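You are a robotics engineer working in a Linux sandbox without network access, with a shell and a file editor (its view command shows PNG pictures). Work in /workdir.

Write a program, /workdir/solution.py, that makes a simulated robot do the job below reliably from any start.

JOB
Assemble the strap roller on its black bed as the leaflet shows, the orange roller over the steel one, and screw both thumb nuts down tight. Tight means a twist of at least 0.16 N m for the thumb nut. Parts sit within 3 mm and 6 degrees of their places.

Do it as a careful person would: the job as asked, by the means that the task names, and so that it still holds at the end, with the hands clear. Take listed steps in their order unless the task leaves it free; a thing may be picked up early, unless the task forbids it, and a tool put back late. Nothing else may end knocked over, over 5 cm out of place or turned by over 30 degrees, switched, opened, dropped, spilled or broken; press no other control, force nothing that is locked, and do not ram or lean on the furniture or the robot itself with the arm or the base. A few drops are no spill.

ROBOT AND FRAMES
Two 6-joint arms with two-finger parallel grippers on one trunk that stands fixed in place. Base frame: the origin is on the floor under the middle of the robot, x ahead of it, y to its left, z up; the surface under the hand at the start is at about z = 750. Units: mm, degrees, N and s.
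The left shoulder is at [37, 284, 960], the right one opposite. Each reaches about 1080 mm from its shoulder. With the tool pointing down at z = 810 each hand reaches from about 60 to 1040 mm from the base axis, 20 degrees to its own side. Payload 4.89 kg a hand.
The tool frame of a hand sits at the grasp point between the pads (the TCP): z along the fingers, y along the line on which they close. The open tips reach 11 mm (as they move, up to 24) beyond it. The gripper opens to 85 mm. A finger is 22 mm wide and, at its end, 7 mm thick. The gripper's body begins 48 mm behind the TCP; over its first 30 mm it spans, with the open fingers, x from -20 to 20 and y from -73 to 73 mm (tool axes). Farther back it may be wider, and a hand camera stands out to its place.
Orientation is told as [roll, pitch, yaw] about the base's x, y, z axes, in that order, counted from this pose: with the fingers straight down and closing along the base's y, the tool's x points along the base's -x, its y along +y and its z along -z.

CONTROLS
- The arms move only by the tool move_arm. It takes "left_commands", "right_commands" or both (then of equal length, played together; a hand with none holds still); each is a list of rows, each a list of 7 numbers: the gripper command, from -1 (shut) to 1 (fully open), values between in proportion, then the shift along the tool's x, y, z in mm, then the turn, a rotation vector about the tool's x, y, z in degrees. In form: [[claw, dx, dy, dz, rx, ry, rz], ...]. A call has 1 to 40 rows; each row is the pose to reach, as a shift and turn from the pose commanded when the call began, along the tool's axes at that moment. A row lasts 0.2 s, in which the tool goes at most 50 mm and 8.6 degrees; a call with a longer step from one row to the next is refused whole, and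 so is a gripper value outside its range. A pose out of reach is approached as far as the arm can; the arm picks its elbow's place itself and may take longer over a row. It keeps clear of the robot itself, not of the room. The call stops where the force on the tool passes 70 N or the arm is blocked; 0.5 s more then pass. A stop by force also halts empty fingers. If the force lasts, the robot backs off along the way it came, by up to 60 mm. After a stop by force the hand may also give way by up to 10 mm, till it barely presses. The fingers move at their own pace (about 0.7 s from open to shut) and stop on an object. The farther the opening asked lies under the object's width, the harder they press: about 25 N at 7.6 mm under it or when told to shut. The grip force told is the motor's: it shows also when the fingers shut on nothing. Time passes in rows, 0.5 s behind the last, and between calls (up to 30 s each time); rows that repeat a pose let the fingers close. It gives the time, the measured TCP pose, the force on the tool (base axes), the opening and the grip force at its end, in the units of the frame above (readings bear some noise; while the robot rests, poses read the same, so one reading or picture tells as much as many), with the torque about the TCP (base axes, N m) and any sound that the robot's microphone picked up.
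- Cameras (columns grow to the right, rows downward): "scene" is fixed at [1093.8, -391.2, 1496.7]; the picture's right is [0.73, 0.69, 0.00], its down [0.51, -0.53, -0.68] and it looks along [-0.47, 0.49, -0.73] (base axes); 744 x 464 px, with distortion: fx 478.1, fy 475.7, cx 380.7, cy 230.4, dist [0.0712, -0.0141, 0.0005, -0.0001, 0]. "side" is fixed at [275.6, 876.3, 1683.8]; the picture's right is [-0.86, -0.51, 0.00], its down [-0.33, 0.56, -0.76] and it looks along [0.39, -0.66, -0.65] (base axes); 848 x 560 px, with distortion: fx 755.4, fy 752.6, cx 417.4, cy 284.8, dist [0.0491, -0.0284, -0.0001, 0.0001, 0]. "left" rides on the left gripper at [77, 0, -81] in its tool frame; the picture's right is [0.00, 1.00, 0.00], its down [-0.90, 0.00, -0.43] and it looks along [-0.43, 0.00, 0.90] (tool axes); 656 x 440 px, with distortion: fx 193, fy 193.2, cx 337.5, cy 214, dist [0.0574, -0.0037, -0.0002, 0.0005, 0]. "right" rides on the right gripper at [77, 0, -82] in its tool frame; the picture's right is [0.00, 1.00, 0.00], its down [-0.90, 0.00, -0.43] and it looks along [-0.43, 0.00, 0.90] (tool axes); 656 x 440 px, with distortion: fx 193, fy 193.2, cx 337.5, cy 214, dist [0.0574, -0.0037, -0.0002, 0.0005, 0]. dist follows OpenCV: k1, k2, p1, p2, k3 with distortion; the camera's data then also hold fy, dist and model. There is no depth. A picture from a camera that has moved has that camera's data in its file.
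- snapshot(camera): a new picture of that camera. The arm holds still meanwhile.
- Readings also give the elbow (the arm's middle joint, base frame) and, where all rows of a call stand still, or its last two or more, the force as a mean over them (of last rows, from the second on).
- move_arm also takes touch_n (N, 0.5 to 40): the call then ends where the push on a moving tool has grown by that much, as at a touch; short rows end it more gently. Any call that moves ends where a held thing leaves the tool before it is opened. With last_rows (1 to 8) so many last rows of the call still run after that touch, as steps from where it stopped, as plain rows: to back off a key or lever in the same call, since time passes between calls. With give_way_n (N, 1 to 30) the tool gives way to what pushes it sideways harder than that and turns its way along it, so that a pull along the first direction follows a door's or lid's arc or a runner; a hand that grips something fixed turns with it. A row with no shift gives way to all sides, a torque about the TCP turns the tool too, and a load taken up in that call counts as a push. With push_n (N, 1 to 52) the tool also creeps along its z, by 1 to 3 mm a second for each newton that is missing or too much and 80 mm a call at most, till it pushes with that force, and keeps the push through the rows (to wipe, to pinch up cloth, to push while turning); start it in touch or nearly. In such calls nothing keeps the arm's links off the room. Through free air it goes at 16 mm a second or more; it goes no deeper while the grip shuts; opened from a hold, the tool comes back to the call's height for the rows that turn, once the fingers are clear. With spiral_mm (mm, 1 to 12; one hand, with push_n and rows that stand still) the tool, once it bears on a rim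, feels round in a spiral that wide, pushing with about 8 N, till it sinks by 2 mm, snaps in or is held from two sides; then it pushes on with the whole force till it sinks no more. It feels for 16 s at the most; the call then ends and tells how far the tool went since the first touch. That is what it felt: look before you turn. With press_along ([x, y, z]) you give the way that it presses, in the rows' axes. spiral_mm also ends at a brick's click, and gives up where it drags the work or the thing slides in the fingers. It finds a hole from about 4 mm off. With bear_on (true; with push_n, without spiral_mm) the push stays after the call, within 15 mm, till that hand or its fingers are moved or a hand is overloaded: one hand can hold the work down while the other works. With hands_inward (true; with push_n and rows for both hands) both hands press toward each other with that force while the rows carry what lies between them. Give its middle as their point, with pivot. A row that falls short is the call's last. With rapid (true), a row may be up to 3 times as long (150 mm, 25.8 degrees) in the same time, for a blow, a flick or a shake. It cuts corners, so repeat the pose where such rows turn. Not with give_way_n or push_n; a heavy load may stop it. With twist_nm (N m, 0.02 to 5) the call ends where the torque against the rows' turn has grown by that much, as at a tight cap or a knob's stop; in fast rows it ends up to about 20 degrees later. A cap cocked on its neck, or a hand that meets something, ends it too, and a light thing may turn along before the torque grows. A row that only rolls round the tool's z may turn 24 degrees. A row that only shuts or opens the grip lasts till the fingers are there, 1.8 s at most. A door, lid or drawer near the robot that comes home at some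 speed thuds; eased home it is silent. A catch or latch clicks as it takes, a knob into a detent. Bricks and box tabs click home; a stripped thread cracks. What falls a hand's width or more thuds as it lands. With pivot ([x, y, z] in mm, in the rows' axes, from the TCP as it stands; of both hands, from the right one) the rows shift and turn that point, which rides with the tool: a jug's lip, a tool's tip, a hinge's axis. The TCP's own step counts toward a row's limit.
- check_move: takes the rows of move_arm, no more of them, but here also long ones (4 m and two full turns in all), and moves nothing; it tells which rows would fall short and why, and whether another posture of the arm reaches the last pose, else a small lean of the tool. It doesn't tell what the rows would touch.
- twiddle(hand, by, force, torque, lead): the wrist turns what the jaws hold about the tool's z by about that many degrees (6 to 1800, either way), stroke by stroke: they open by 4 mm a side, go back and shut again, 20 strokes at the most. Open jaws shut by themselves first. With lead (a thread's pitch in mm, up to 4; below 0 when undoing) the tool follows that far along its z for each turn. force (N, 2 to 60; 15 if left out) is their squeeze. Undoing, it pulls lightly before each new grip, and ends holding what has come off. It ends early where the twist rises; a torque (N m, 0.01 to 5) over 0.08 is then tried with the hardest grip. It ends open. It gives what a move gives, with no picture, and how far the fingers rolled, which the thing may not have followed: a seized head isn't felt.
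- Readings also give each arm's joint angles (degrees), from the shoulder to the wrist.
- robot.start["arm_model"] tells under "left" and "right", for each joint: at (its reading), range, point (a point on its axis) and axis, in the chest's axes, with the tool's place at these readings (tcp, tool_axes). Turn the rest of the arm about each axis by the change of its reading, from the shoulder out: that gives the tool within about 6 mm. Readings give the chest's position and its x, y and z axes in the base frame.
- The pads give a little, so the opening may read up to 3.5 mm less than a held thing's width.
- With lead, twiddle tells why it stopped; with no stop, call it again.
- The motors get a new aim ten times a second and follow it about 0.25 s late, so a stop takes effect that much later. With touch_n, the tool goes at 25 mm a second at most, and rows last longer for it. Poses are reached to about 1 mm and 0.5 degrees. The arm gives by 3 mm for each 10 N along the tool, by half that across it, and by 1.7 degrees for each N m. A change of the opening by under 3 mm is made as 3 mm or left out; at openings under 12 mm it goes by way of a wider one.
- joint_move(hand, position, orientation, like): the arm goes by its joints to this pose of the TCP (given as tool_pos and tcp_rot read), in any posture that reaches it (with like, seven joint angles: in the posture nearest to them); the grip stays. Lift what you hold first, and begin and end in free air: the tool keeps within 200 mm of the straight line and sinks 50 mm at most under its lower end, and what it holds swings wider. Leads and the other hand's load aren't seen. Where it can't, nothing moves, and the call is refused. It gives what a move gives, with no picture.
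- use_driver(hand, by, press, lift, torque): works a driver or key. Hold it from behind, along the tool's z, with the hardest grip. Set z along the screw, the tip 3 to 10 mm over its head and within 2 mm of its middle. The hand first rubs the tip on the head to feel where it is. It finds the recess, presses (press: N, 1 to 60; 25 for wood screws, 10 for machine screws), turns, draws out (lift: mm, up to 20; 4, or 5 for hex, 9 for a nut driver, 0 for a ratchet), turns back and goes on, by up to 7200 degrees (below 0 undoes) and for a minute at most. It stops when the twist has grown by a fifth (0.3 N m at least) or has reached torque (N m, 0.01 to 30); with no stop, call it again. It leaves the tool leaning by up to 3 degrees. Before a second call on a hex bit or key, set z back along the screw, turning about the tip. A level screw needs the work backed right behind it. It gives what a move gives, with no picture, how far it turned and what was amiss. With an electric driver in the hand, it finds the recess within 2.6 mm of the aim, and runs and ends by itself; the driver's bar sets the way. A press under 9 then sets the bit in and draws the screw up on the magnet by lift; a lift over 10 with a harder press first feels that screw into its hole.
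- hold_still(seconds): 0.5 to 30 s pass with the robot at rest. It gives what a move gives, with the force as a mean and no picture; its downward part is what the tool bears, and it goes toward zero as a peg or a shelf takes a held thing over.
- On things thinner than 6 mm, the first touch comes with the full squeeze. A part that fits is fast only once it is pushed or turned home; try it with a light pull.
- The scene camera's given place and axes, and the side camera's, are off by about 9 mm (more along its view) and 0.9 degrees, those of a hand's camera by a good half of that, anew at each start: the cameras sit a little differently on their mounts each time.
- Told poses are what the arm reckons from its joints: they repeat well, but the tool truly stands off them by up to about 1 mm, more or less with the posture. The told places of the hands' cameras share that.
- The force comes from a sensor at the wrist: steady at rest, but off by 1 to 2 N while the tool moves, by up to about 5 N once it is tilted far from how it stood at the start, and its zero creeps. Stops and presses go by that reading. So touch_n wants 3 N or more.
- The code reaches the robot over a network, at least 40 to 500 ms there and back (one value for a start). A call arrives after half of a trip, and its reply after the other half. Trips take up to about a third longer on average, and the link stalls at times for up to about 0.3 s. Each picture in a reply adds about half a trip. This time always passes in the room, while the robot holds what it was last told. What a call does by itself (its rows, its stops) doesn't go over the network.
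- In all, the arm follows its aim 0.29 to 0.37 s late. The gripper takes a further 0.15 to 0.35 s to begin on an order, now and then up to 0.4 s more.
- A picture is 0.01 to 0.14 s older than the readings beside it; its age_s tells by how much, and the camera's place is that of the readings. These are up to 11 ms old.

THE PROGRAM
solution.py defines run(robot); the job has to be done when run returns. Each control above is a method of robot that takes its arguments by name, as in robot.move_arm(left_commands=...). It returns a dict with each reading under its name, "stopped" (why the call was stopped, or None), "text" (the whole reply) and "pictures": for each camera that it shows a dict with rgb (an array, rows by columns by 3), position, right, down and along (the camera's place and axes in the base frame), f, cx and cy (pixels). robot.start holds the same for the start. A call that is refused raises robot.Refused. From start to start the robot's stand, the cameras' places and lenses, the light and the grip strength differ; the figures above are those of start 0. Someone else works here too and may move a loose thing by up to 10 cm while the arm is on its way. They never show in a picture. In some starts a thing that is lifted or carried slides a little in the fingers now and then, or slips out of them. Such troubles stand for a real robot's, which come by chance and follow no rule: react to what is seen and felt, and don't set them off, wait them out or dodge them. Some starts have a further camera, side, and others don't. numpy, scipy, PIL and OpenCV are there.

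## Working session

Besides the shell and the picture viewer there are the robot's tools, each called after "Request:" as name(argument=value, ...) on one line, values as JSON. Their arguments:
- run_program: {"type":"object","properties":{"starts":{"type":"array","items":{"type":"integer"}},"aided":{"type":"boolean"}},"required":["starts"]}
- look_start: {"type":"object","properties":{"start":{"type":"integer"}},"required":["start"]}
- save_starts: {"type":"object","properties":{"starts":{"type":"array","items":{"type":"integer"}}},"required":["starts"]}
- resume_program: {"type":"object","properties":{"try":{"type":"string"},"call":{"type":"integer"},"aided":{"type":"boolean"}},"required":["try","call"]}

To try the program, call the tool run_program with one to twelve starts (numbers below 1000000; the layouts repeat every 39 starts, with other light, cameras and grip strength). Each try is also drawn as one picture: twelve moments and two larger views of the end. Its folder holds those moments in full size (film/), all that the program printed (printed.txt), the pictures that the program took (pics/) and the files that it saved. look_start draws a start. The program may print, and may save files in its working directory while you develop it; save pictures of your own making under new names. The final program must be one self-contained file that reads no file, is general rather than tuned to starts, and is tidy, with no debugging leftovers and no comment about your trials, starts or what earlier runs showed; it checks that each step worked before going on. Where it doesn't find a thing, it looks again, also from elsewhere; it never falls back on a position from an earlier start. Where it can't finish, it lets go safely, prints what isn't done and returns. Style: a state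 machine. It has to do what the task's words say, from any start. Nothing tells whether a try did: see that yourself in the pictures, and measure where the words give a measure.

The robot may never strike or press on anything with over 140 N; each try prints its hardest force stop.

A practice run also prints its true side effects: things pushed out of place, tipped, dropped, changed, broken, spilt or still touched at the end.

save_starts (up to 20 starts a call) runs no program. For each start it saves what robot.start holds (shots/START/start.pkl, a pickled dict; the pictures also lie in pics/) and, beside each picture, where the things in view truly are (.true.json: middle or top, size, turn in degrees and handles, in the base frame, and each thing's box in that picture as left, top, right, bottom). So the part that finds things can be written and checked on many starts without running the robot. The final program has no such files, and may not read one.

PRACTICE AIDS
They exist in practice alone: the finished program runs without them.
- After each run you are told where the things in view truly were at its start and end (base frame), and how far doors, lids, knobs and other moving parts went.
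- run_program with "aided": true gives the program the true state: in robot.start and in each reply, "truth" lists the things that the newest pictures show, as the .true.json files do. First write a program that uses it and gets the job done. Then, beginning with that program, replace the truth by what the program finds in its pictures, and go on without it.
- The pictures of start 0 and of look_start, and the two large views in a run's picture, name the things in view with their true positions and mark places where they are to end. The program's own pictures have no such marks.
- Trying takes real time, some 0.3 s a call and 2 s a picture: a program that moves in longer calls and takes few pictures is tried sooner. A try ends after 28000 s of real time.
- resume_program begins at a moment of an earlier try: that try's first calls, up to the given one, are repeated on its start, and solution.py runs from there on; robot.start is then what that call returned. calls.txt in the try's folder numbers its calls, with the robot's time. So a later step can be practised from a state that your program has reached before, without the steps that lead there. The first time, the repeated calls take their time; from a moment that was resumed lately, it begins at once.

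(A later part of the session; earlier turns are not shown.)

View /workdir/runs/006_start2/film.png

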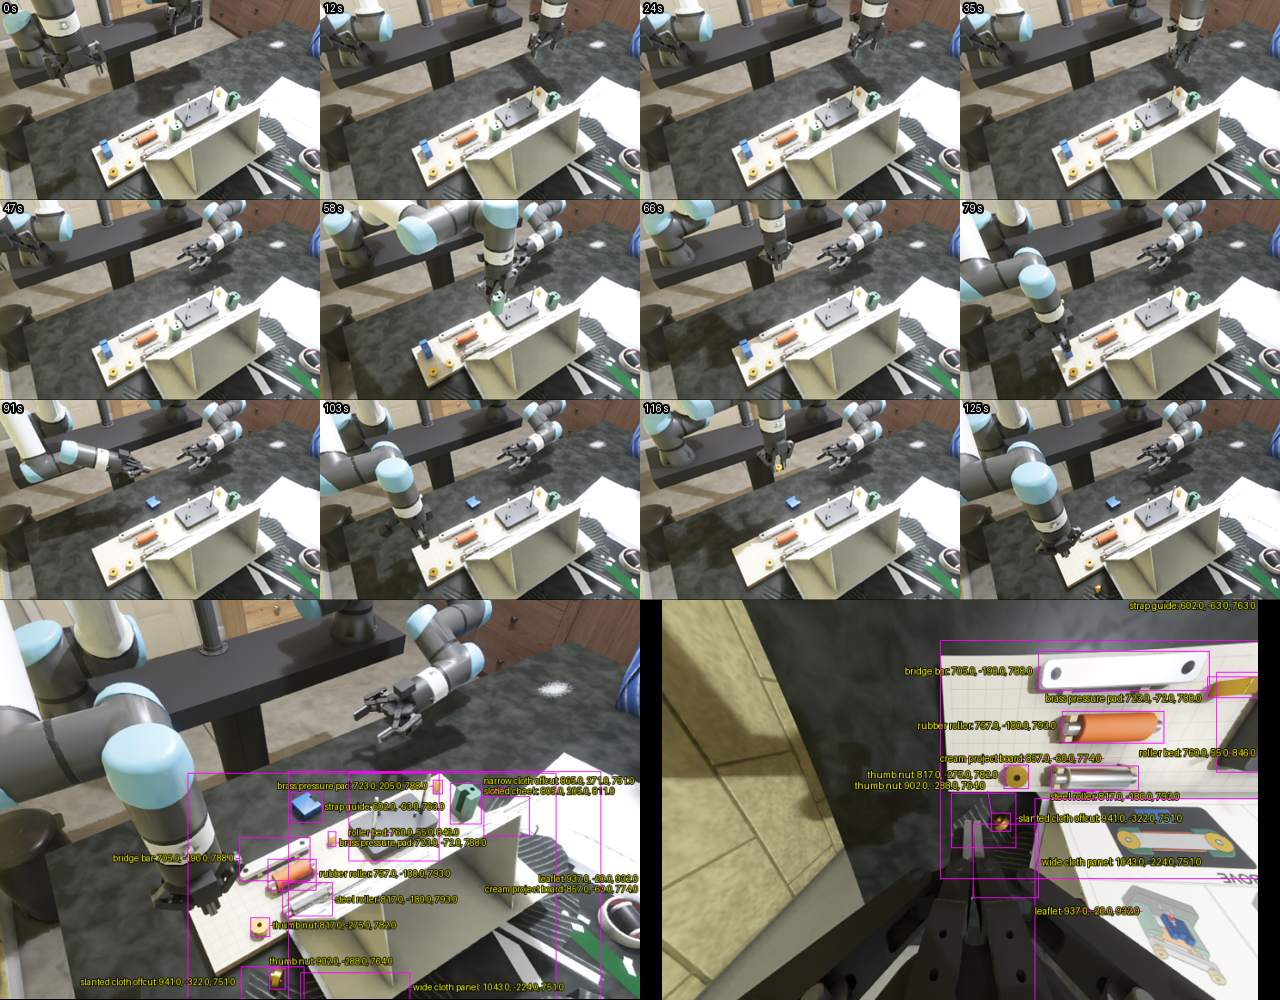

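```bash
cd /workdir && ls && ls src dev && wc -l src/* && cat build.sh && cat src/p1*.py src/p2*.py
```

```text
build.sh
dev
pics
runs
shots
solution.py
src
src_v1
start0
v
dev:
base.py
geo.py
lib.py
meas.pkl
measure.py
mont.py
show.sh
showshots.py
t1.py
t10.py
t11.py
t2.py
t3.py
t4.py
t5.py
t6.py
t7.py
t8.py
t9.py
trace.py
x1.py

src:
p1_geo.py
p2_models.py
p3_vision.py
p4_hand.py
p5_plan.py
p6_room.py
p7_job.py
  192 src/p1_geo.py
  260 src/p2_models.py
  308 src/p3_vision.py
  188 src/p4_hand.py
  202 src/p5_plan.py
  179 src/p6_room.py
  244 src/p7_job.py
 1573 total
#!/bin/bash
# build.sh [dev [extra.py]]
cd /workdir; cat src/p[0-9]*.py > solution.py
if [ "$1" = dev ]; then cat dev/trace.py >> solution.py; [ -n "$2" ] && cat "$2" >> solution.py; fi
python3 -c "exec(open('solution.py').read())" && wc -l solution.py
"""Assembles the strap roller in the leaflet's order and tightens its thumb nuts.

The hand cameras are calibrated on the bed, and every part is found by matching the edges of its model to their
pictures. Hand, grip and path are planned for reach and clearance. A state machine picks each part, measures it in
the fingers, lowers it by touch, checks its seat, and searches for it again if it was moved or lost.
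Lengths are in mm, angles in degrees unless they are part of a twist, and poses are 4 x 4 matrices.
"""
from collections import Counter
from dataclasses import dataclass, field
from functools import lru_cache
from itertools import product

import cv2
import numpy as np
from scipy.spatial.transform import Rotation

X, Y, Z = np.eye(3)
SIGNS = np.array(list(product((1, -1), repeat=3)))


# ---------------------------------------------------------------- geometry

def pose(p=(0, 0, 0), turn=None):
    """A 4 x 4 pose from a place and a rotation matrix."""
    m = np.eye(4)
    m[:3, 3] = p
    if turn is not None:
        m[:3, :3] = turn
    return m


def about(axis, degrees):
    return cv2.Rodrigues(np.asarray(axis, float) * np.radians(degrees))[0]


def inverse(m):
    return pose(-m[:3, :3].T @ m[:3, 3], m[:3, :3].T)


def apply(m, points):
    return np.asarray(points, float) @ m[:3, :3].T + m[:3, 3]


def rotvec(turn):
    return Rotation.from_matrix(turn).as_rotvec()


def nudged(m, twist):
    """The pose shifted and turned about its own origin, along the outer axes."""
    return pose(m[:3, 3] + twist[:3], cv2.Rodrigues(np.array(twist[3:], float))[0] @ m[:3, :3])


def difference(m, start):
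    return np.r_[m[:3, 3] - start[:3, 3], rotvec(m[:3, :3] @ start[:3, :3].T)]


def unit(v):
    v = np.asarray(v, float)
    return v / np.maximum(np.linalg.norm(v, axis=-1, keepdims=True), 1e-9)


class Boxes:
    """A body as a union of turned boxes."""

    def __init__(self, items=()):
        items = list(items)
        self.middle = np.array([i[0] for i in items], float).reshape(-1, 3)
        self.axes = np.array([i[1] for i in items], float).reshape(-1, 3, 3)
        self.half = np.array([i[2] for i in items], float).reshape(-1, 3)

    @staticmethod
    def of(middle, axes, half):
        boxes = Boxes()
        boxes.middle, boxes.axes, boxes.half = middle, axes, half
        return boxes

    @staticmethod
    def join(bodies):
        bodies = [Boxes(), *bodies]
        return Boxes.of(*(np.concatenate([getattr(b, k) for b in bodies]) for k in ("middle", "axes", "half")))

    def at(self, m):
        return Boxes.of(apply(m, self.middle), m[:3, :3] @ self.axes, self.half)

    def hides(self, eye, points, margin):
        """Which points have a box, grown by the margin, between them and the eye."""
        if not len(self.half) or not len(points):
            return np.zeros(len(points), bool)
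        start = np.einsum("bi,bij->bj", eye - self.middle, self.axes)[:, None]
        step = (points - eye) @ self.axes
        step[np.abs(step) < 1e-6] = 1e-6
        half = np.maximum(self.half + margin, 0.01)[:, None]
        middle, spread = -start / step, half / np.abs(step)
        enter, leave = (middle - spread).max(2), (middle + spread).min(2)
        return ((enter < leave) & (enter < 1) & (enter > 0)).any(0)

    def gap(self, other, limit=25.0):
        """A lower bound of the distance between two bodies, up to the limit."""
        apart = other.middle[None] - self.middle[:, None]
        extent = [(np.abs(b.axes) * b.half[:, None]).sum(2) for b in (self, other)]
        i, j = np.nonzero((np.abs(apart) - extent[0][:, None] - extent[1][None]).max(2) < limit)
        if not len(i):
            return limit
        a, b = self.axes[i].transpose(0, 2, 1), other.axes[j].transpose(0, 2, 1)
        crossed = np.cross(a[:, :, None], b[:, None]).reshape(-1, 9, 3)
        lines = np.concatenate([a, b, unit(crossed)], 1)
        gaps = (np.abs(lines @ apart[i, j][:, :, None]) - np.abs(lines @ self.axes[i]) @ self.half[i][:, :, None]
                - np.abs(lines @ other.axes[j]) @ other.half[j][:, :, None])[:, :, 0]
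        gaps[:, 6:][np.linalg.norm(crossed, axis=2) < 1e-3] = -1e3
        return min(limit, gaps.max(1).min())


def block(xs, ys, zs):
    spans = np.sort(np.array([xs, ys, zs], float))
    return spans.mean(1), np.eye(3), (spans[:, 1] - spans[:, 0]) / 2


def circle(radius, x=0.0, y=0.0, corners=36):
    angles = (np.arange(corners) + 0.5) * 2 * np.pi / corners
    return np.c_[x + radius * np.cos(angles), y + radius * np.sin(angles)]


def rounded(xs, ys, radii):
    """A rectangle's outline with rounded corners, anticlockwise from the corner at the highest x and y."""
    outline = []
    for k, radius in enumerate(np.broadcast_to(radii, 4)):
        sx, sy = ((1, 1), (-1, 1), (-1, -1), (1, -1))[k]
        angles = np.radians(90 * k + np.linspace(0, 90, 7 if radius else 1))
        outline.append(np.c_[xs[sx > 0] + radius * (np.cos(angles) - sx), ys[sy > 0] + radius * (np.sin(angles) - sy)])
    return np.vstack(outline)


class Shape:
    """What a thing looks like: sampled edges with the normals of their two faces, and boxes that fill it."""

    def __init__(self, spacing=2.0):
        self.spacing, self.lines, self.blocks = spacing, [], []

    def line(self, a, b, face, other_face, smooth=False):
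        a, b = np.array(a, float), np.array(b, float)
        length = np.linalg.norm(b - a)
        count = max(1, int(round(length / self.spacing + 0.013)))
        for share in (np.arange(count) + 0.5) / count:
            self.lines.append(np.r_[a + share * (b - a), unit(b - a), face, other_face, smooth, length / count])

    def rim(self, outline, z, up, closed=True):
        for a, b in zip(outline, np.roll(outline, -1, 0) if closed else outline[1:]):
            self.line([*a, z], [*b, z], up * Z, unit([b[1] - a[1], a[0] - b[0], 0]))

    def posts(self, outline, z0, z1, top_outline=None):
        sides = unit(np.c_[(np.roll(outline, -1, 0) - outline)[:, ::-1] * [1, -1], np.zeros(len(outline))])
        tops = outline if top_outline is None else top_outline
        for corner, top, side, before in zip(outline, tops, sides, np.roll(sides, 1, 0)):
            self.line([*corner, z0], [*top, z1], side, before, smooth=side @ before > 0.8)

    def prism(self, outline, z0, z1):
        self.rim(outline, z0, -1)
        self.rim(outline, z1, 1)
        self.posts(outline, z0, z1)

    def fill(self, xs, ys, zs, radius=0.0):
        xs, ys, cut = np.sort(xs), np.sort(ys), np.array([radius, -radius]) * 0.6
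        self.blocks.append(block(xs, ys + cut, zs))
        if radius:
            self.blocks.append(block(xs + cut, ys, zs))

    def fill_round(self, radius, zs, x=0.0, y=0.0, boxes=6):
        half = [radius, radius * np.tan(np.pi / 2 / boxes), (zs[1] - zs[0]) / 2]
        for k in range(boxes):
            self.blocks.append((np.array([x, y, np.mean(zs)]), about(Z, 180 * k / boxes), half))

    def done(self, frame=np.eye(4)):
        lines, turn = np.array(self.lines).reshape(-1, 14), frame[:3, :3].T
        self.points = apply(frame, lines[:, :3])
        self.along, self.face, self.other_face = lines[:, 3:6] @ turn, lines[:, 6:9] @ turn, lines[:, 9:12] @ turn
        self.smooth, self.length = lines[:, 12] > 0, lines[:, 13]
        self.body = Boxes(self.blocks).at(frame)
        return self

    def seen_from(self, eye):
        """The edge samples that show from a place in the shape's frame."""
        rays = eye - self.points
        one, other = (rays * self.face).sum(1) > 0, (rays * self.other_face).sum(1) > 0
        index = np.nonzero(np.where(self.smooth, one ^ other, one | other))[0]
        return index[~self.body.hides(eye, self.points[index], -0.7)]

    @lru_cache(maxsize=None)
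    def outline_from(self, direction):
        """A few dozen samples, spread evenly over the edges that show from afar in a direction."""
        index = self.seen_from(260 * unit(direction))
        lengths = np.cumsum(self.length[index] * np.linalg.norm(np.cross(self.along[index], unit(direction)), axis=1))
        return index[np.searchsorted(lengths, (np.arange(48) + 0.5) / 48 * lengths[-1])]


# ---------------------------------------------------------------- the kit

TABLE_Z = 750.0
BOARD_THICK, BED_TOP, STUD_TOP = 24.0, 25.0, 144.0
BOARD_X, BOARD_Y = (-75.0, 84.5), (-425.0, 195.0)
BED_X, BED_Y = (-47.7, 47.7), (-81.7, 81.7)
STUD_X, STUD_Y = 12.0, 61.0


def bed_shape():
    """The origin lies on the board, under the middle of the bed."""
    shape = Shape(4.0)
    outline = rounded(BED_X, BED_Y, 7)
    shape.rim(outline, BED_TOP - 0.65, 1)
    shape.rim(outline, 0.9, -1)
    shape.fill(BED_X, BED_Y, (0, BED_TOP))
    shape.spacing = 3.0
    for side in (1, -1):
        stud, tip = circle(4, STUD_X, side * STUD_Y), circle(3, STUD_X, side * STUD_Y, 12)
        shape.posts(stud, BED_TOP + 4, STUD_TOP - 2.5)
        shape.rim(tip, STUD_TOP - 0.2, 1)
        shape.fill_round(4, (BED_TOP, STUD_TOP), STUD_X, side * STUD_Y, 4)
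        for x, y in ((STUD_X, 45 * side), (-30, 15 * side)):
            shape.fill((x - 3, x + 3), (y - 3, y + 3), (BED_TOP, BED_TOP + 12))
    return shape.done()


def sheet_block(depths, heights):
    """A slab of the leaflet, which leans back from the front edge of its stand."""
    sheet = pose([79.5, -75, 25], about(Y, 36.1))
    middle, _, half = block(depths, (-212, 212), heights)
    return apply(sheet, middle), sheet[:3, :3], half


def board_shape():
    """The project board in the bed's frame, with the table, the parts' cradles and the leaflet on its stand."""
    shape = Shape(8.0)
    shape.rim(rounded(BOARD_X, BOARD_Y, 0), 0, 1)
    shape.fill(BOARD_X, BOARD_Y, (-BOARD_THICK, 0))
    shape.fill((-900, 900), (-1200, 1200), (-100, -BOARD_THICK))
    for side in (1, -1):
        for x in (-3, 57):
            ys = -235 + side * np.array([37.0, 47.0])
            shape.fill((x - 14, x + 14), ys, (0, 11))
            shape.fill((x - 14, x - 8), ys, (0, 22))
            shape.fill((x + 8, x + 14), ys, (0, 22))
        shape.fill((-72, -38), -245 + side * np.array([37.0, 47.0]), (0, 7))
    shape.fill((85, 270), (-295, 145), (-BOARD_THICK, 25))
    shape.blocks += [sheet_block((8, 16), (0, 30)), sheet_block((0, 12), (30, 330))]   # its lower edge can be eased back
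    return shape.done()


def cheek_shape():
    shape = Shape()
    outline = rounded((-20.9, 20.9), (-16.9, 16.9), (12, 12, 0, 0))
    slot = [[-7.6, -16.9], [-7.6, -4.5], [7.6, -4.5], [7.6, -16.9]]
    shape.rim(outline, -36.9, -1)
    shape.posts(outline, -36.9, 36.8)
    shape.rim(np.vstack([outline[:-1], slot, outline[-1:]]), 36.8, 1)
    shape.rim(circle(4.6, 0, 7, 16)[::-1], 36.8, 1)
    shape.rim(circle(4.6, 0, 7, 16)[::-1], -36.9, -1)
    shape.line([-7.6, -16.9, -18], [7.6, -16.9, -18], -Y, Z)
    for side in (1, -1):
        shape.line([7.6 * side, -16.9, -18], [7.6 * side, -16.9, 36.8], -Y, -side * X)
        shape.fill((7.6 * side, 21 * side), (-17, 8), (-37, 37))
    shape.fill((-13, 13), (-4.5, 17), (-37, 37))
    shape.fill((-17.5, 17.5), (-4.5, 13.5), (-37, 37))
    shape.fill((-21, 21), (-17, 0), (-37, -18))
    return shape.done()


def roller_shape():
    shape = Shape()
    shape.prism(circle(15, corners=48), -35, 35)
    shape.fill_round(15, (-35, 35))
    shape.fill_round(7, (-48.5, 48.5), boxes=3)
    for side in (1, -1):
        shape.posts(circle(7), 35 * side, 48 * side)
        shape.rim(circle(7, corners=20), 48 * side, side)
    return shape.done(pose(turn=about(X, 90)))


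def pad_shape():
    shape = Shape(1.5)
    shape.prism(rounded((-6.8, 6.8), (-5.3, 5.3), 0), -13.85, 13.85)
    shape.fill((-7, 7), (-5.5, 5.5), (-14, 14))
    return shape.done()


def bridge_shape():
    shape = Shape(2.5)
    shape.prism(rounded((-11.8, 11.8), (-73.8, 73.8), 5.8), -5.9, 5.9)
    shape.fill((-12, 12), (-74, 74), (-6, 6), 5)
    for side, up in product((1, -1), repeat=2):
        shape.rim(circle(5, 0, STUD_Y * side, 16)[::-1], 5.9 * up, up)
    return shape.done()


def nut_shape():
    shape = Shape()
    shape.prism(circle(15, corners=12), -3, 8.4)
    shape.rim(circle(9, corners=24), -8.4, -1)
    shape.posts(circle(9, corners=24), -8.4, -3)
    shape.rim(circle(4.2, corners=16)[::-1], 8.4, 1)
    shape.rim(circle(4.2, corners=16)[::-1], -8.4, -1)
    shape.fill_round(14.5, (-3, 8.5))
    shape.fill_round(9, (-8.5, -3), boxes=4)
    return shape.done()


def guide_shape():
    shape = Shape()
    outline = rounded((-12.8, 12.8), (-25.8, 25.8), 2.8)
    shape.rim(outline, -23.4, -1)
    shape.posts(outline, -23.4, 23.3)
    shape.fill((-13, 13), (-26, 26), (-23.5, 16.3), 2.5)
    for side in (1, -1):
        shape.rim(side * rounded((-12.8, 12.8), (11.1, 25.8), (2.8, 2.8, 0, 0)), 23.3, 1)
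        shape.rim(circle(3.5, 0, 15 * side, 12)[::-1], -23.4, -1)
        shape.line([12.8 * side, -11.1, 16.3], [12.8 * side, 11.1, 16.3], side * X, Z)
        shape.fill((-13, 13), (11.1 * side, 26 * side), (0, 23.5), 2.5)
        for end in (1, -1):
            shape.line([12.8 * side, 11.1 * end, 16.3], [12.8 * side, 11.1 * end, 23.3], side * X, -end * Y)
    return shape.done()


@dataclass(eq=False)
class Kind:
    """A sort of part, with the origin in its middle and z up as it is mounted."""
    shape: Shape
    colour: str
    rests: list = field(default_factory=list)   # (turn, height of the origin, turn about the vertical that repeats it)
    alike: list = field(default_factory=list)   # turns that leave it the same
    jaws: list = field(default_factory=list)    # (closing axis, width, points to grip, lengths the tips pass them by)
    swing: float = 180.0                        # how far a grip may lean about the closing axis


LEVEL = np.eye(3)
HALF_TURNS = [LEVEL, about(Z, 180), about(X, 180), about(Y, 180)]
ROLLER = dict(shape=roller_shape(), rests=[(LEVEL, 19.0, 180), (LEVEL, 15.0, 180)],
              alike=[about(Y, a) @ h for a in range(0, 360, 6) for h in HALF_TURNS[:2]],
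              jaws=[(X, 30.0, [(0, 0, 0), (0, 12, 0), (0, -12, 0)], (10, 7))], swing=25.0)
BED = Kind(bed_shape(), "black", [(LEVEL, 0.0, 360)])
BOARD = Kind(board_shape(), "")
LEAFLET_EDGE = Boxes([sheet_block((0, 12), (0, 40))])
STEEL, RUBBER = Kind(colour="grey", **ROLLER), Kind(colour="orange", **ROLLER)
CHEEK = Kind(cheek_shape(), "green",
             [(LEVEL, 37.0, 360), (about(X, 90), 17.0, 360), (about(X, -90), 17.0, 360), (about(Y, 90), 21.0, 360),
              (about(Y, -90), 21.0, 360), (about(X, 180), 37.0, 360)], [LEVEL],
             [(X, 42.0, [(0, -4, 20), (0, -4, 0), (0, -4, -20)], (14, 4)),
              (Y, 34.0, [(0, 0, 20), (0, 0, 0), (0, 0, -20)], (14, 4))])
PAD = Kind(pad_shape(), "brass", [(LEVEL, 14.0, 180), (about(X, 90), 5.5, 180), (about(Y, 90), 7.0, 180)], HALF_TURNS,
           [(X, 14.0, [(0, 0, 6), (0, 0, 0)], (6, 3)), (Y, 11.0, [(0, 0, 6), (0, 0, 0)], (6, 3))])
BRIDGE = Kind(bridge_shape(), "grey", [(LEVEL, 14.0, 180), (LEVEL, 6.0, 180), (about(Y, 90), 12.0, 180)], HALF_TURNS,
              [(X, 24.0, [(0, 0, 0), (0, 18, 0), (0, -18, 0)], (9, 4)), (Z, 12.0, [(0, 0, 0)], (6,))])
NUT = Kind(nut_shape(), "brass", [(LEVEL, 8.5, 30), (about(X, 180), 8.5, 30), (about(Y, 90), 14.5, 360)],
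           [about(Z, a) for a in range(0, 360, 30)], [(X, 29.0, [(0, 0, 2.5)], (8.5, 4))])
GUIDE = Kind(guide_shape(), "blue",
             [(LEVEL, 23.5, 180), (about(Y, 90), 13.0, 360), (about(X, 90), 26.0, 360), (about(X, 180), 23.5, 180)],
             HALF_TURNS[:2], [(Y, 52.0, [(0, 0, 8), (0, 0, -6)], (14, 7)), (X, 26.0, [(0, 0, 4)], (10, 6))])


@dataclass(eq=False)
class Step:
    """One part's place in the leaflet."""
    name: str
    kind: Kind
    seat: np.ndarray       # in the bed's frame
    entry: float           # how far above the seat it first meets its guides
    lead_in: float = 3.0   # how much lower they hold it
    slots: tuple = ()      # the sides of the cheeks whose slots guide it


STEPS = [
    Step("left cheek", CHEEK, pose([STUD_X, 54, 62]), 119, 23),
    Step("right cheek", CHEEK, pose([STUD_X, -54, 62], about(Z, 180)), 119, 23),
    Step("steel roller", STEEL, pose([STUD_X, 0, 51]), 63, 15, (1, -1)),
    Step("orange roller", RUBBER, pose([STUD_X, 0, 81]), 33, 15, (1, -1)),
    Step("left pressure pad", PAD, pose([STUD_X, 43, 102]), 11, slots=(1,)),
    Step("right pressure pad", PAD, pose([STUD_X, -43, 102]), 11, slots=(-1,)),
    Step("bridge bar", BRIDGE, pose([STUD_X, 0, 122]), 28),
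    Step("left thumb nut", NUT, pose([STUD_X, STUD_Y, 136.5]), 16),
    Step("right thumb nut", NUT, pose([STUD_X, -STUD_Y, 136.5]), 16),
    Step("strap guide", GUIDE, pose([-30, 0, 48.5]), 12),
]


@dataclass(eq=False)
class Thing:
    """Something in the room. Its pose is told in the frame of what carries it, and is None while it is missing."""
    kind: Kind
    pose: np.ndarray = None
    holder: object = None      # the hand that holds it
    base: object = None        # the bed, once it is mounted
    step: Step = None
    last_seen: np.ndarray = None

    def frame(self, tool=None):
        if self.holder:
            return self.holder.tool if tool is None else tool
        return self.base.pose if self.base else np.eye(4)

    def place(self, tool=None):
        return self.frame(tool) @ self.pose

    def hand_over(self, holder=None, base=None):
        place = self.place()
        if self.holder:
            self.holder.held = None
        if holder:
            holder.held = self
        self.holder, self.base = holder, base
        self.pose = inverse(self.frame()) @ place

    def go_missing(self):
        self.hand_over()
        self.last_seen, self.pose, self.step = self.pose, None, None


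def bodies(things):
    return Boxes.join([t.kind.shape.body.at(t.place()) for t in things if t.pose is not None and t.holder is None])


# ---------------------------------------------------------------- the robot's shape

FULL_OPENING = 85.0
DOWN = np.diag([-1.0, 1.0, -1.0])
UPPER_ARM, FOREARM, SIDE_OFFSET, WRIST_OFFSET, HAND_LENGTH = 425.0, 392.0, 134.0, 100.0, 242.0


def tip_length(opening):
    """How far the finger tips reach beyond the TCP."""
    return np.sqrt(57.5 ** 2 - (opening / 2 - 5.5) ** 2) - 33.0


def beam(a, b, across, half_width, half_thickness):
    a, b = np.array(a, float), np.array(b, float)
    along = unit(b - a)
    return ((a + b) / 2, np.column_stack([across, np.cross(along, across), along]),
            [half_width, half_thickness, np.linalg.norm(b - a) / 2])


@lru_cache(maxsize=None)
def hand_body(opening, camera=True):
    """The gripper in its tool frame."""
    tip, half, shut = tip_length(opening), opening / 2, 1 - opening / FULL_OPENING
    blocks = [block((-20, 20), (-22, 22), (-62, -48)), block((-20, 20), (-45, 45), (-100, -62)),
              block((-38, 38), (-38, 38), (-290, -95)), block((-60, -35), (-24, 24), (-132, -78))]
    for s in (1, -1):
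        blocks += [block((-11, 11), (s * half, s * (half + 7.5)), (tip - 38, tip)),
                   beam((0, s * (half + 5), tip - 6), (0, s * (half + 27), tip - 49), X, 9, 4),
                   block((-13.5, 13.5), (s * (half + 1), s * (half + 16)), (tip - 50, tip - 35)),
                   beam((0, s * (half + 8), tip - 40), (0, s * (half + 28), tip - 52), X, 13.5, 7),
                   beam((0, s * (half + 25), tip - 46), (0, s * (62 - 7 * shut), 24 * shut - 93), X, 14, 7.5),
                   beam((0, s * 13, -77), (0, s * (half + 7.7), tip - 40), X, 19.5, 6.5)]
    if camera:
        blocks += [(np.array([83.0, 0, -94]), about(Y, -25.5), [17, 17, 17]), block((35, 80), (-8, 8), (-130, -95))]
    return Boxes(blocks)
```

```bash
cd /workdir && cat src/p3*.py
```

```text
# ---------------------------------------------------------------- seeing

ARM_ERROR = np.array([0.6, 0.6, 0.5, 0.002, 0.002, 0.002])
MOUNT_ERROR = np.array([5, 5, 6, 0.012, 0.012, 0.012])
ON_A_SURFACE = np.array([8, 8, 0.3, 0.002, 0.002, 0.2])
ANY_WAY = np.array([6, 6, 6, 0.15, 0.15, 0.15])
FINE = (1.5, 1.0, 0.8, 0.7, 0.6)
DIRECTIONS = 8
EDGE_TRUST = 60.0    # a thing's edges in one picture weigh at most as much as this many samples
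BLOOM = 0.5          # pixels by which a full contrast shifts an edge toward its dark side


def camera_pose(picture):
    u, _, v = np.linalg.svd(np.column_stack([picture["right"], picture["down"], picture["along"]]))
    return pose(picture["position"], u @ v)


def ramp(values, low, high):
    return np.clip((values - low) / (high - low), 0, 1)


def colour_share(rgb, colour):
    """How well pixels fit a part's colour, from 0 to 1, in light from deep shade to glare."""
    r, g, b = np.moveaxis(rgb, -1, 0)
    top = np.maximum(np.maximum(r, g), b) + 10
    if colour == "green":
        return ramp((g - r) / top, 0.0, 0.12) * ramp((g - b) / top, -0.04, 0.02)
    if colour == "blue":
        return ramp((b - r) / top, 0.1, 0.3) * ramp((b - g) / top, -0.04, 0.03)
    if colour == "orange":
        return ramp((r - b) / top, 0.25, 0.45) * ramp((r - g) / (r - b + 10).clip(1), 0.3, 0.45)
    if colour == "brass":
        return (ramp((r - b) / top, 0.25, 0.5) * ramp((r - g) / (r - b + 10).clip(1), 0.55, 0.42)
                * ramp((r - g) / top, -0.12, -0.03))
    grey = ramp((top - 10 - np.minimum(np.minimum(r, g), b)) / top, 0.6, 0.4)
    return grey * ramp(top, 230, 170) if colour == "black" else grey


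class View:
    """A picture of a hand's camera. Its fix is the twist from the told pose of the tool to the true one."""

    def __init__(self, hand, picture):
        self.hand, self.opening = hand, round(hand.opening)
        self.image = cv2.GaussianBlur(picture["rgb"].astype(np.float32), (0, 0), 0.7)
        self.focal = np.array([picture["f"], picture.get("fy", picture["f"])])
        self.centre = np.array([picture["cx"], picture["cy"]])
        self.distortion = np.array(picture.get("dist", np.zeros(5)), float)
        self.told, self.fix = hand.tool, np.zeros(6)
        self.maps = {}

    @property
    def tool(self):
        return nudged(self.told, self.fix)

    @property
    def camera(self):
        return self.tool @ self.hand.mount

    def project(self, points):
        """Pixels of points, their derivatives by the points, and which of them lie well inside the picture."""
        camera = self.camera
        local = (points - camera[:3, 3]) @ camera[:3, :3]
        depth = np.maximum(local[:, 2:], 1.0)
        flat = local[:, :2] / depth
        x, y = flat.T
        k1, k2, p1, p2, k3 = self.distortion
        r = np.minimum(x * x + y * y, 4.0)
        swell = 1 + r * (k1 + r * (k2 + r * k3))
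        skew = np.c_[2 * p1 * x * y + p2 * (r + 2 * x * x), p1 * (r + 2 * y * y) + 2 * p2 * x * y]
        pixels = (flat * swell[:, None] + skew) * self.focal + self.centre
        slope = (camera[:3, :2].T - flat[:, :, None] * camera[:3, 2]) * (self.focal * swell[:, None] / depth)[:, :, None]
        inside = (depth[:, 0] > 20) & (r < 2.5) & ((pixels > 8) & (pixels < np.array(self.image.shape[1::-1]) - 8)).all(1)
        return pixels, slope, inside

    def sample(self, pixels):
        pixels = pixels.astype(np.float32)
        return cv2.remap(self.image, pixels[..., 0], pixels[..., 1], cv2.INTER_CUBIC, borderMode=cv2.BORDER_REPLICATE)

    def showing(self, thing, scene):
        """The thing's edge samples that this picture shows, and their share of those that face the camera."""
        place, eye, shape = thing.place(self.tool), self.camera[:3, 3], thing.kind.shape
        facing = shape.seen_from(apply(inverse(place), eye))
        points = apply(place, shape.points[facing])
        inside = self.project(points)[2] & (np.linalg.norm(points - eye, axis=1) < 650)
        index, points = facing[inside], points[inside]
        screens = [hand_body(self.opening, False).at(self.tool)]
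        for other in scene:
            if other is not thing and other.pose is not None and other.holder in (None, self.hand):
                screens.append(other.kind.shape.body.at(other.place(self.tool)))
        index = index[~Boxes.join(screens).hides(eye, points, 0.8)]
        return index, len(index) / max(len(facing), 1)

    def match(self, thing, index, width):
        """Looks for edges across the thing's samples: their points, pixel gradients, offsets, support and lengths."""
        place, shape = thing.place(self.tool), thing.kind.shape
        points = apply(place, shape.points[index])
        pixels, slope, _ = self.project(points)
        along = (slope @ (shape.along[index] @ place[:3, :3].T)[:, :, None])[:, :, 0]
        length = np.minimum(np.linalg.norm(along, axis=1) * shape.length[index], 4.0)
        along = unit(along)
        across = along[:, ::-1] * [1, -1]
        steps = np.arange(-int(5 * width) - 4, int(5 * width) + 5) / 2
        line = pixels[:, None] + across[:, None] * steps[:, None]
        before, middle, after = (self.sample(line + shift * along[:, None]) for shift in (-1, 0, 1))
        profile = (before + middle + after) / 3
        rise = np.linalg.norm(profile[:, 2:] - profile[:, :-2], axis=2)
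        sideways = np.linalg.norm(after - before, axis=2)[:, 2:-2] / 2
        left, peak, right = rise[:, :-2], rise[:, 1:-1], rise[:, 2:]
        found = (peak > left) & (peak >= right)
        offsets = steps[2:-2] + found * 0.25 * (left - right) / np.minimum(left - 2 * peak + right, -1e-6)
        bright = profile.mean(2) + 10
        offsets = offsets + BLOOM * (bright[:, 4:] - bright[:, :-4]) / (bright[:, 4:] + bright[:, :-4])
        strength = np.maximum(peak - 1.5 * sideways, 0) * 160 / (profile[:, 2:-2].max(2) + 60)
        weights = found * strength / (strength + 10) * np.exp(-offsets ** 2 / (2 * width ** 2))
        support = weights.sum(1)
        offset = (weights * offsets).sum(1) / (support + 1e-9)
        return points, (across[:, None] @ slope)[:, 0], offset, support, length

    def colour_fit(self, thing, index):
        """How well the faces next to the thing's samples have its colour."""
        place, shape = thing.place(self.tool), thing.kind.shape
        rays = unit(apply(inverse(place), self.camera[:3, 3]) - shape.points[index])
        faces = np.where(((rays * shape.face[index]).sum(1) < (rays * shape.other_face[index]).sum(1))[:, None],
                         shape.face[index], shape.other_face[index])
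        pixels = self.project(apply(place, shape.points[index] - 2.5 * faces))[0]
        return colour_share(self.sample(pixels[None])[0], thing.kind.colour).mean()


def fit(views, scene, free, widths=FINE, calibrate=False):
    """Moves the free things, each within its spread, until the models' edges lie on those of the pictures.

    To calibrate, it also moves the cameras on their mounts and the tool in each view.
    """
    used = [t for t in scene if t.pose is not None and (t in free or t.base in free)]
    hands = list({id(v.hand): v.hand for v in views}.values()) if calibrate else []
    moving = views if calibrate else []
    column = {id(item): 6 * k for k, item in enumerate([*hands, *moving, *free])}
    starts = {thing: thing.pose for thing in free}
    spread = np.concatenate([MOUNT_ERROR] * len(hands) + [ARM_ERROR] * len(moving) + list(free.values()))
    for turn, width in enumerate(widths):
        if turn % 3 == 0:
            shown = [(v, t, v.showing(t, scene)[0]) for v in views for t in used if t.holder in (None, v.hand)]
        errors = [h.mount_error for h in hands] + [v.fix for v in moving] + [difference(t.pose, starts[t]) for t in free]
        normal, pull = np.diag(spread ** -2.0), -np.concatenate(errors) / spread ** 2
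        for view, thing, index in shown:
            if len(index) < 4:
                continue
            points, gradient, offset, support, length = view.match(thing, index, width)
            weight = support / (support + 0.15) * length / 3
            weight /= (1 + weight.sum() / EDGE_TRUST) * max(width, 0.7) ** 2

            def lever(frame, axes=LEVEL):
                return np.c_[gradient @ axes, np.cross(points - frame[:3, 3], gradient) @ axes]

            terms = {id(t): lever(t.place(view.tool), t.frame(view.tool)[:3, :3]) for t in (thing, thing.base) if t in free}
            if calibrate:
                terms.update({id(view): -lever(view.tool), id(view.hand): -lever(view.camera, view.camera[:3, :3])})
            rows = np.hstack(list(terms.values()))
            at = np.concatenate([column[key] + np.arange(6) for key in terms])
            normal[np.ix_(at, at)] += rows.T @ (rows * weight[:, None])
            pull[at] += rows.T @ (weight * offset)
        change = iter(np.linalg.solve(normal, pull).reshape(-1, 6))
        for hand in hands:
            hand.mount_error = hand.mount_error + next(change)
        for view in moving:
            view.fix = view.fix + next(change)
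        for thing in free:
            thing.pose = nudged(thing.pose, next(change))


def evidence(thing, views, scene, least_share=0.2):
    """How well the pictures bear out the pose of a thing and all it carries, from 0 to 1; None if they hide it."""
    scores, weights = [], []
    for view, piece in product(views, [thing] + [t for t in scene if t.base is thing]):
        index, share = view.showing(piece, scene)
        if share > least_share and len(index) >= 12:
            *_, support, length = view.match(piece, index, 0.8)
            edges = np.average(support / (support + 0.15), weights=length)
            scores.append(edges * (0.4 + 0.6 * min(1.0, view.colour_fit(piece, index) / 0.6)))
            weights.append(length.sum() * share)
    return np.average(scores, weights=weights) if scores else None


def search_maps(view):
    """The picture without distortion, and per direction how near each pixel is to an edge that runs that way."""
    if not view.maps:
        lens = np.array([[view.focal[0], 0, view.centre[0]], [0, view.focal[1], view.centre[1]], [0, 0, 1]])
        image = cv2.undistort(view.image, lens, view.distortion)
        dx, dy = (cv2.Sobel(image, cv2.CV_32F, *order) / 8 for order in ((1, 0), (0, 1)))
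        cos, sin = (dx * dx - dy * dy).sum(2), (2 * dx * dy).sum(2)
        energy = np.hypot(cos, sin) + 1e-6
        strength = np.sqrt(energy) * 160 / (image.max(2) + 60)
        strength = strength ** 2 / (strength ** 2 + 8 ** 2)
        layers = []
        for angle in np.arange(DIRECTIONS) * 2 * np.pi / DIRECTIONS:
            layer = strength * ramp((cos * np.cos(angle) + sin * np.sin(angle)) / energy, 0.45, 0.9)
            layers.append(cv2.GaussianBlur(cv2.dilate(layer.astype(np.float32), np.ones((2, 2))), (0, 0), 0.7))
        view.maps = {"image": image, "edges": np.array(layers)}
    return view.maps


def pinhole_cells(view, points, shifts):
    """Flat pixel numbers in the search maps for all points under all shifts; 0 where they leave the picture."""
    camera = view.camera
    lens = np.array([[view.focal[0], 0, view.centre[0] + 0.5], [0, view.focal[1], view.centre[1] + 0.5], [0, 0, 1]])
    to_pixels = camera[:3, :3] @ lens.T
    base, moved = ((points - camera[:3, 3]) @ to_pixels).astype(np.float32), (shifts @ to_pixels).astype(np.float32)
    scale = 1 / np.maximum(moved[:, None, 2] + base[:, 2], 10)
    u, v = (((moved[:, None, k] + base[:, k]) * scale).astype(np.int32) for k in (0, 1))
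    rows, columns = view.image.shape[:2]
    return np.where((u > 0) & (u < columns) & (v > 0) & (v < rows), v * columns + u, 0)


def covered(view, things):
    """The pixels of the search maps that the hand and the given things take up."""
    mask = np.zeros(view.image.shape[:2], np.uint8)
    boxes = Boxes.join([hand_body(view.opening, False).at(view.tool), bodies(things)])
    for middle, axes, half in zip(boxes.middle, boxes.axes, boxes.half):
        local = apply(inverse(view.camera), middle + (SIGNS * (half + 0.5)) @ axes.T)
        if local[:, 2].min() > 5:
            corners = local[:, :2] / local[:, 2:] * view.focal + view.centre
            cv2.fillConvexPoly(mask, cv2.convexHull(np.round(corners).astype(np.int32)), 1)
    mask[0, 0] = 1
    return mask.astype(bool)


def candidates(kind, views, known, spots, turns, count):
    """The poses that match the pictures best, coarsely, among all the given spots and (turn, height) pairs."""
    shape, layers = kind.shape, []
    middle = shape.points.mean(0)
    likely, seen = np.zeros(len(spots)), np.zeros(len(spots))
    for view in views:
        maps, hidden = search_maps(view), covered(view, known)
        colour = colour_share(maps["image"], kind.colour).astype(np.float32)
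        layers.append((view, np.where(hidden, 0.3, maps["edges"]).astype(np.float32).ravel(),
                       np.where(hidden, 0.4, colour).ravel()))
        cells = pinhole_cells(view, np.outer([h for _, h in (turns[0], turns[-1])], Z) + middle[2] * Z, spots)
        near = cv2.dilate(cv2.blur(colour * ~hidden, (3, 3)), np.ones((5, 5))).ravel()
        likely += near[cells].max(1)
        seen += ~hidden.ravel()[cells].all(1)
    spots = spots[(seen > 0) & (likely > 0.3 * seen)]
    tiles = np.unique(np.floor(spots / 70), axis=0, return_inverse=True)[1].ravel()
    results = []
    for tile in np.unique(tiles):
        group = spots[tiles == tile]
        centre = group.mean(0)
        nearest = sorted((layer for layer in layers if layer[0].project(centre[None])[2][0]),
                         key=lambda layer: np.linalg.norm(layer[0].camera[:3, 3] - centre))[:3]
        for turn, height in turns if nearest else []:
            place, total, weight = pose(centre + height * Z, turn), 0.0, 0.0
            for view, edges, colour in nearest:
                eye = view.camera[:3, 3]
                index = shape.outline_from(tuple(np.round(unit(apply(inverse(place), eye)) * 8)))
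                points = apply(place, shape.points[index])
                along = (view.project(points)[1] @ (shape.along[index] @ turn.T)[:, :, None])[:, :, 0]
                layer = np.round(np.arctan2(-along[:, 0], along[:, 1]) * DIRECTIONS / np.pi).astype(int) % DIRECTIONS
                inner = apply(place, (shape.points[index[::3]] + middle) / 2)
                cells = pinhole_cells(view, np.vstack([points, inner]), group - centre)
                score = edges[cells[:, :len(index)] + layer * colour.size].mean(1)
                closeness = np.linalg.norm(eye - centre) ** -2
                total = total + closeness * score * (0.4 + 0.6 * colour[cells[:, len(index):]].mean(1))
                weight += closeness
            best = np.argmax(total)
            results.append((total[best] / weight, pose(group[best] + height * Z, turn)))
    chosen = []
    for _, place in sorted(results, key=lambda result: -result[0]):
        if all(mismatch(kind, place, other) > 6 for other in chosen):
            chosen.append(place)
            if len(chosen) == count:
                break
    return chosen


def nearest_alike(kind, place, turn):
    """The same pose of a symmetric part, told with the axes that are nearest to the given ones."""
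    options = place[:3, :3] @ np.array(kind.alike or [LEVEL])
    return pose(place[:3, 3], options[np.argmax((options * turn).sum((1, 2)))])


def mismatch(kind, place, other):
    """The largest distance between matching points of a part in two poses."""
    points = kind.shape.points[::15]
    place = nearest_alike(kind, place, other[:3, :3])
    return np.linalg.norm(apply(place, points) - apply(other, points), axis=1).max()


def resting_turns(kind, rests, frame):
    """(turn, height) pairs for all headings of the given ways to rest."""
    step = np.degrees(3.5 / np.linalg.norm(kind.shape.points[:, :2], axis=1).max())
    return [(about(Z, heading) @ frame[:3, :3] @ turn, height) for turn, height, period in rests
            for heading in np.linspace(0, period, int(np.ceil(period / min(step, 15))), endpoint=False)]


def grid(xs, ys, step):
    return np.array([(x, y, 0.0) for x in np.arange(xs[0], xs[1] + 0.1, step) for y in np.arange(ys[0], ys[1] + 0.1, step)])


def best_pose(thing, places, views, scene, spread):
    """Refines each pose against the pictures, and returns the best with its evidence. The thing keeps its own pose."""
    kept, best = thing.pose, (0.0, None)
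    for place in places:
        thing.pose = place
        fit(views, scene, {thing: spread}, (2.5, 1.8, 1.3, 1.0, 0.8, 0.7))
        best = max(best, (evidence(thing, views, scene) or 0.0, thing.pose), key=lambda result: result[0])
    thing.pose = kept
    return best
```

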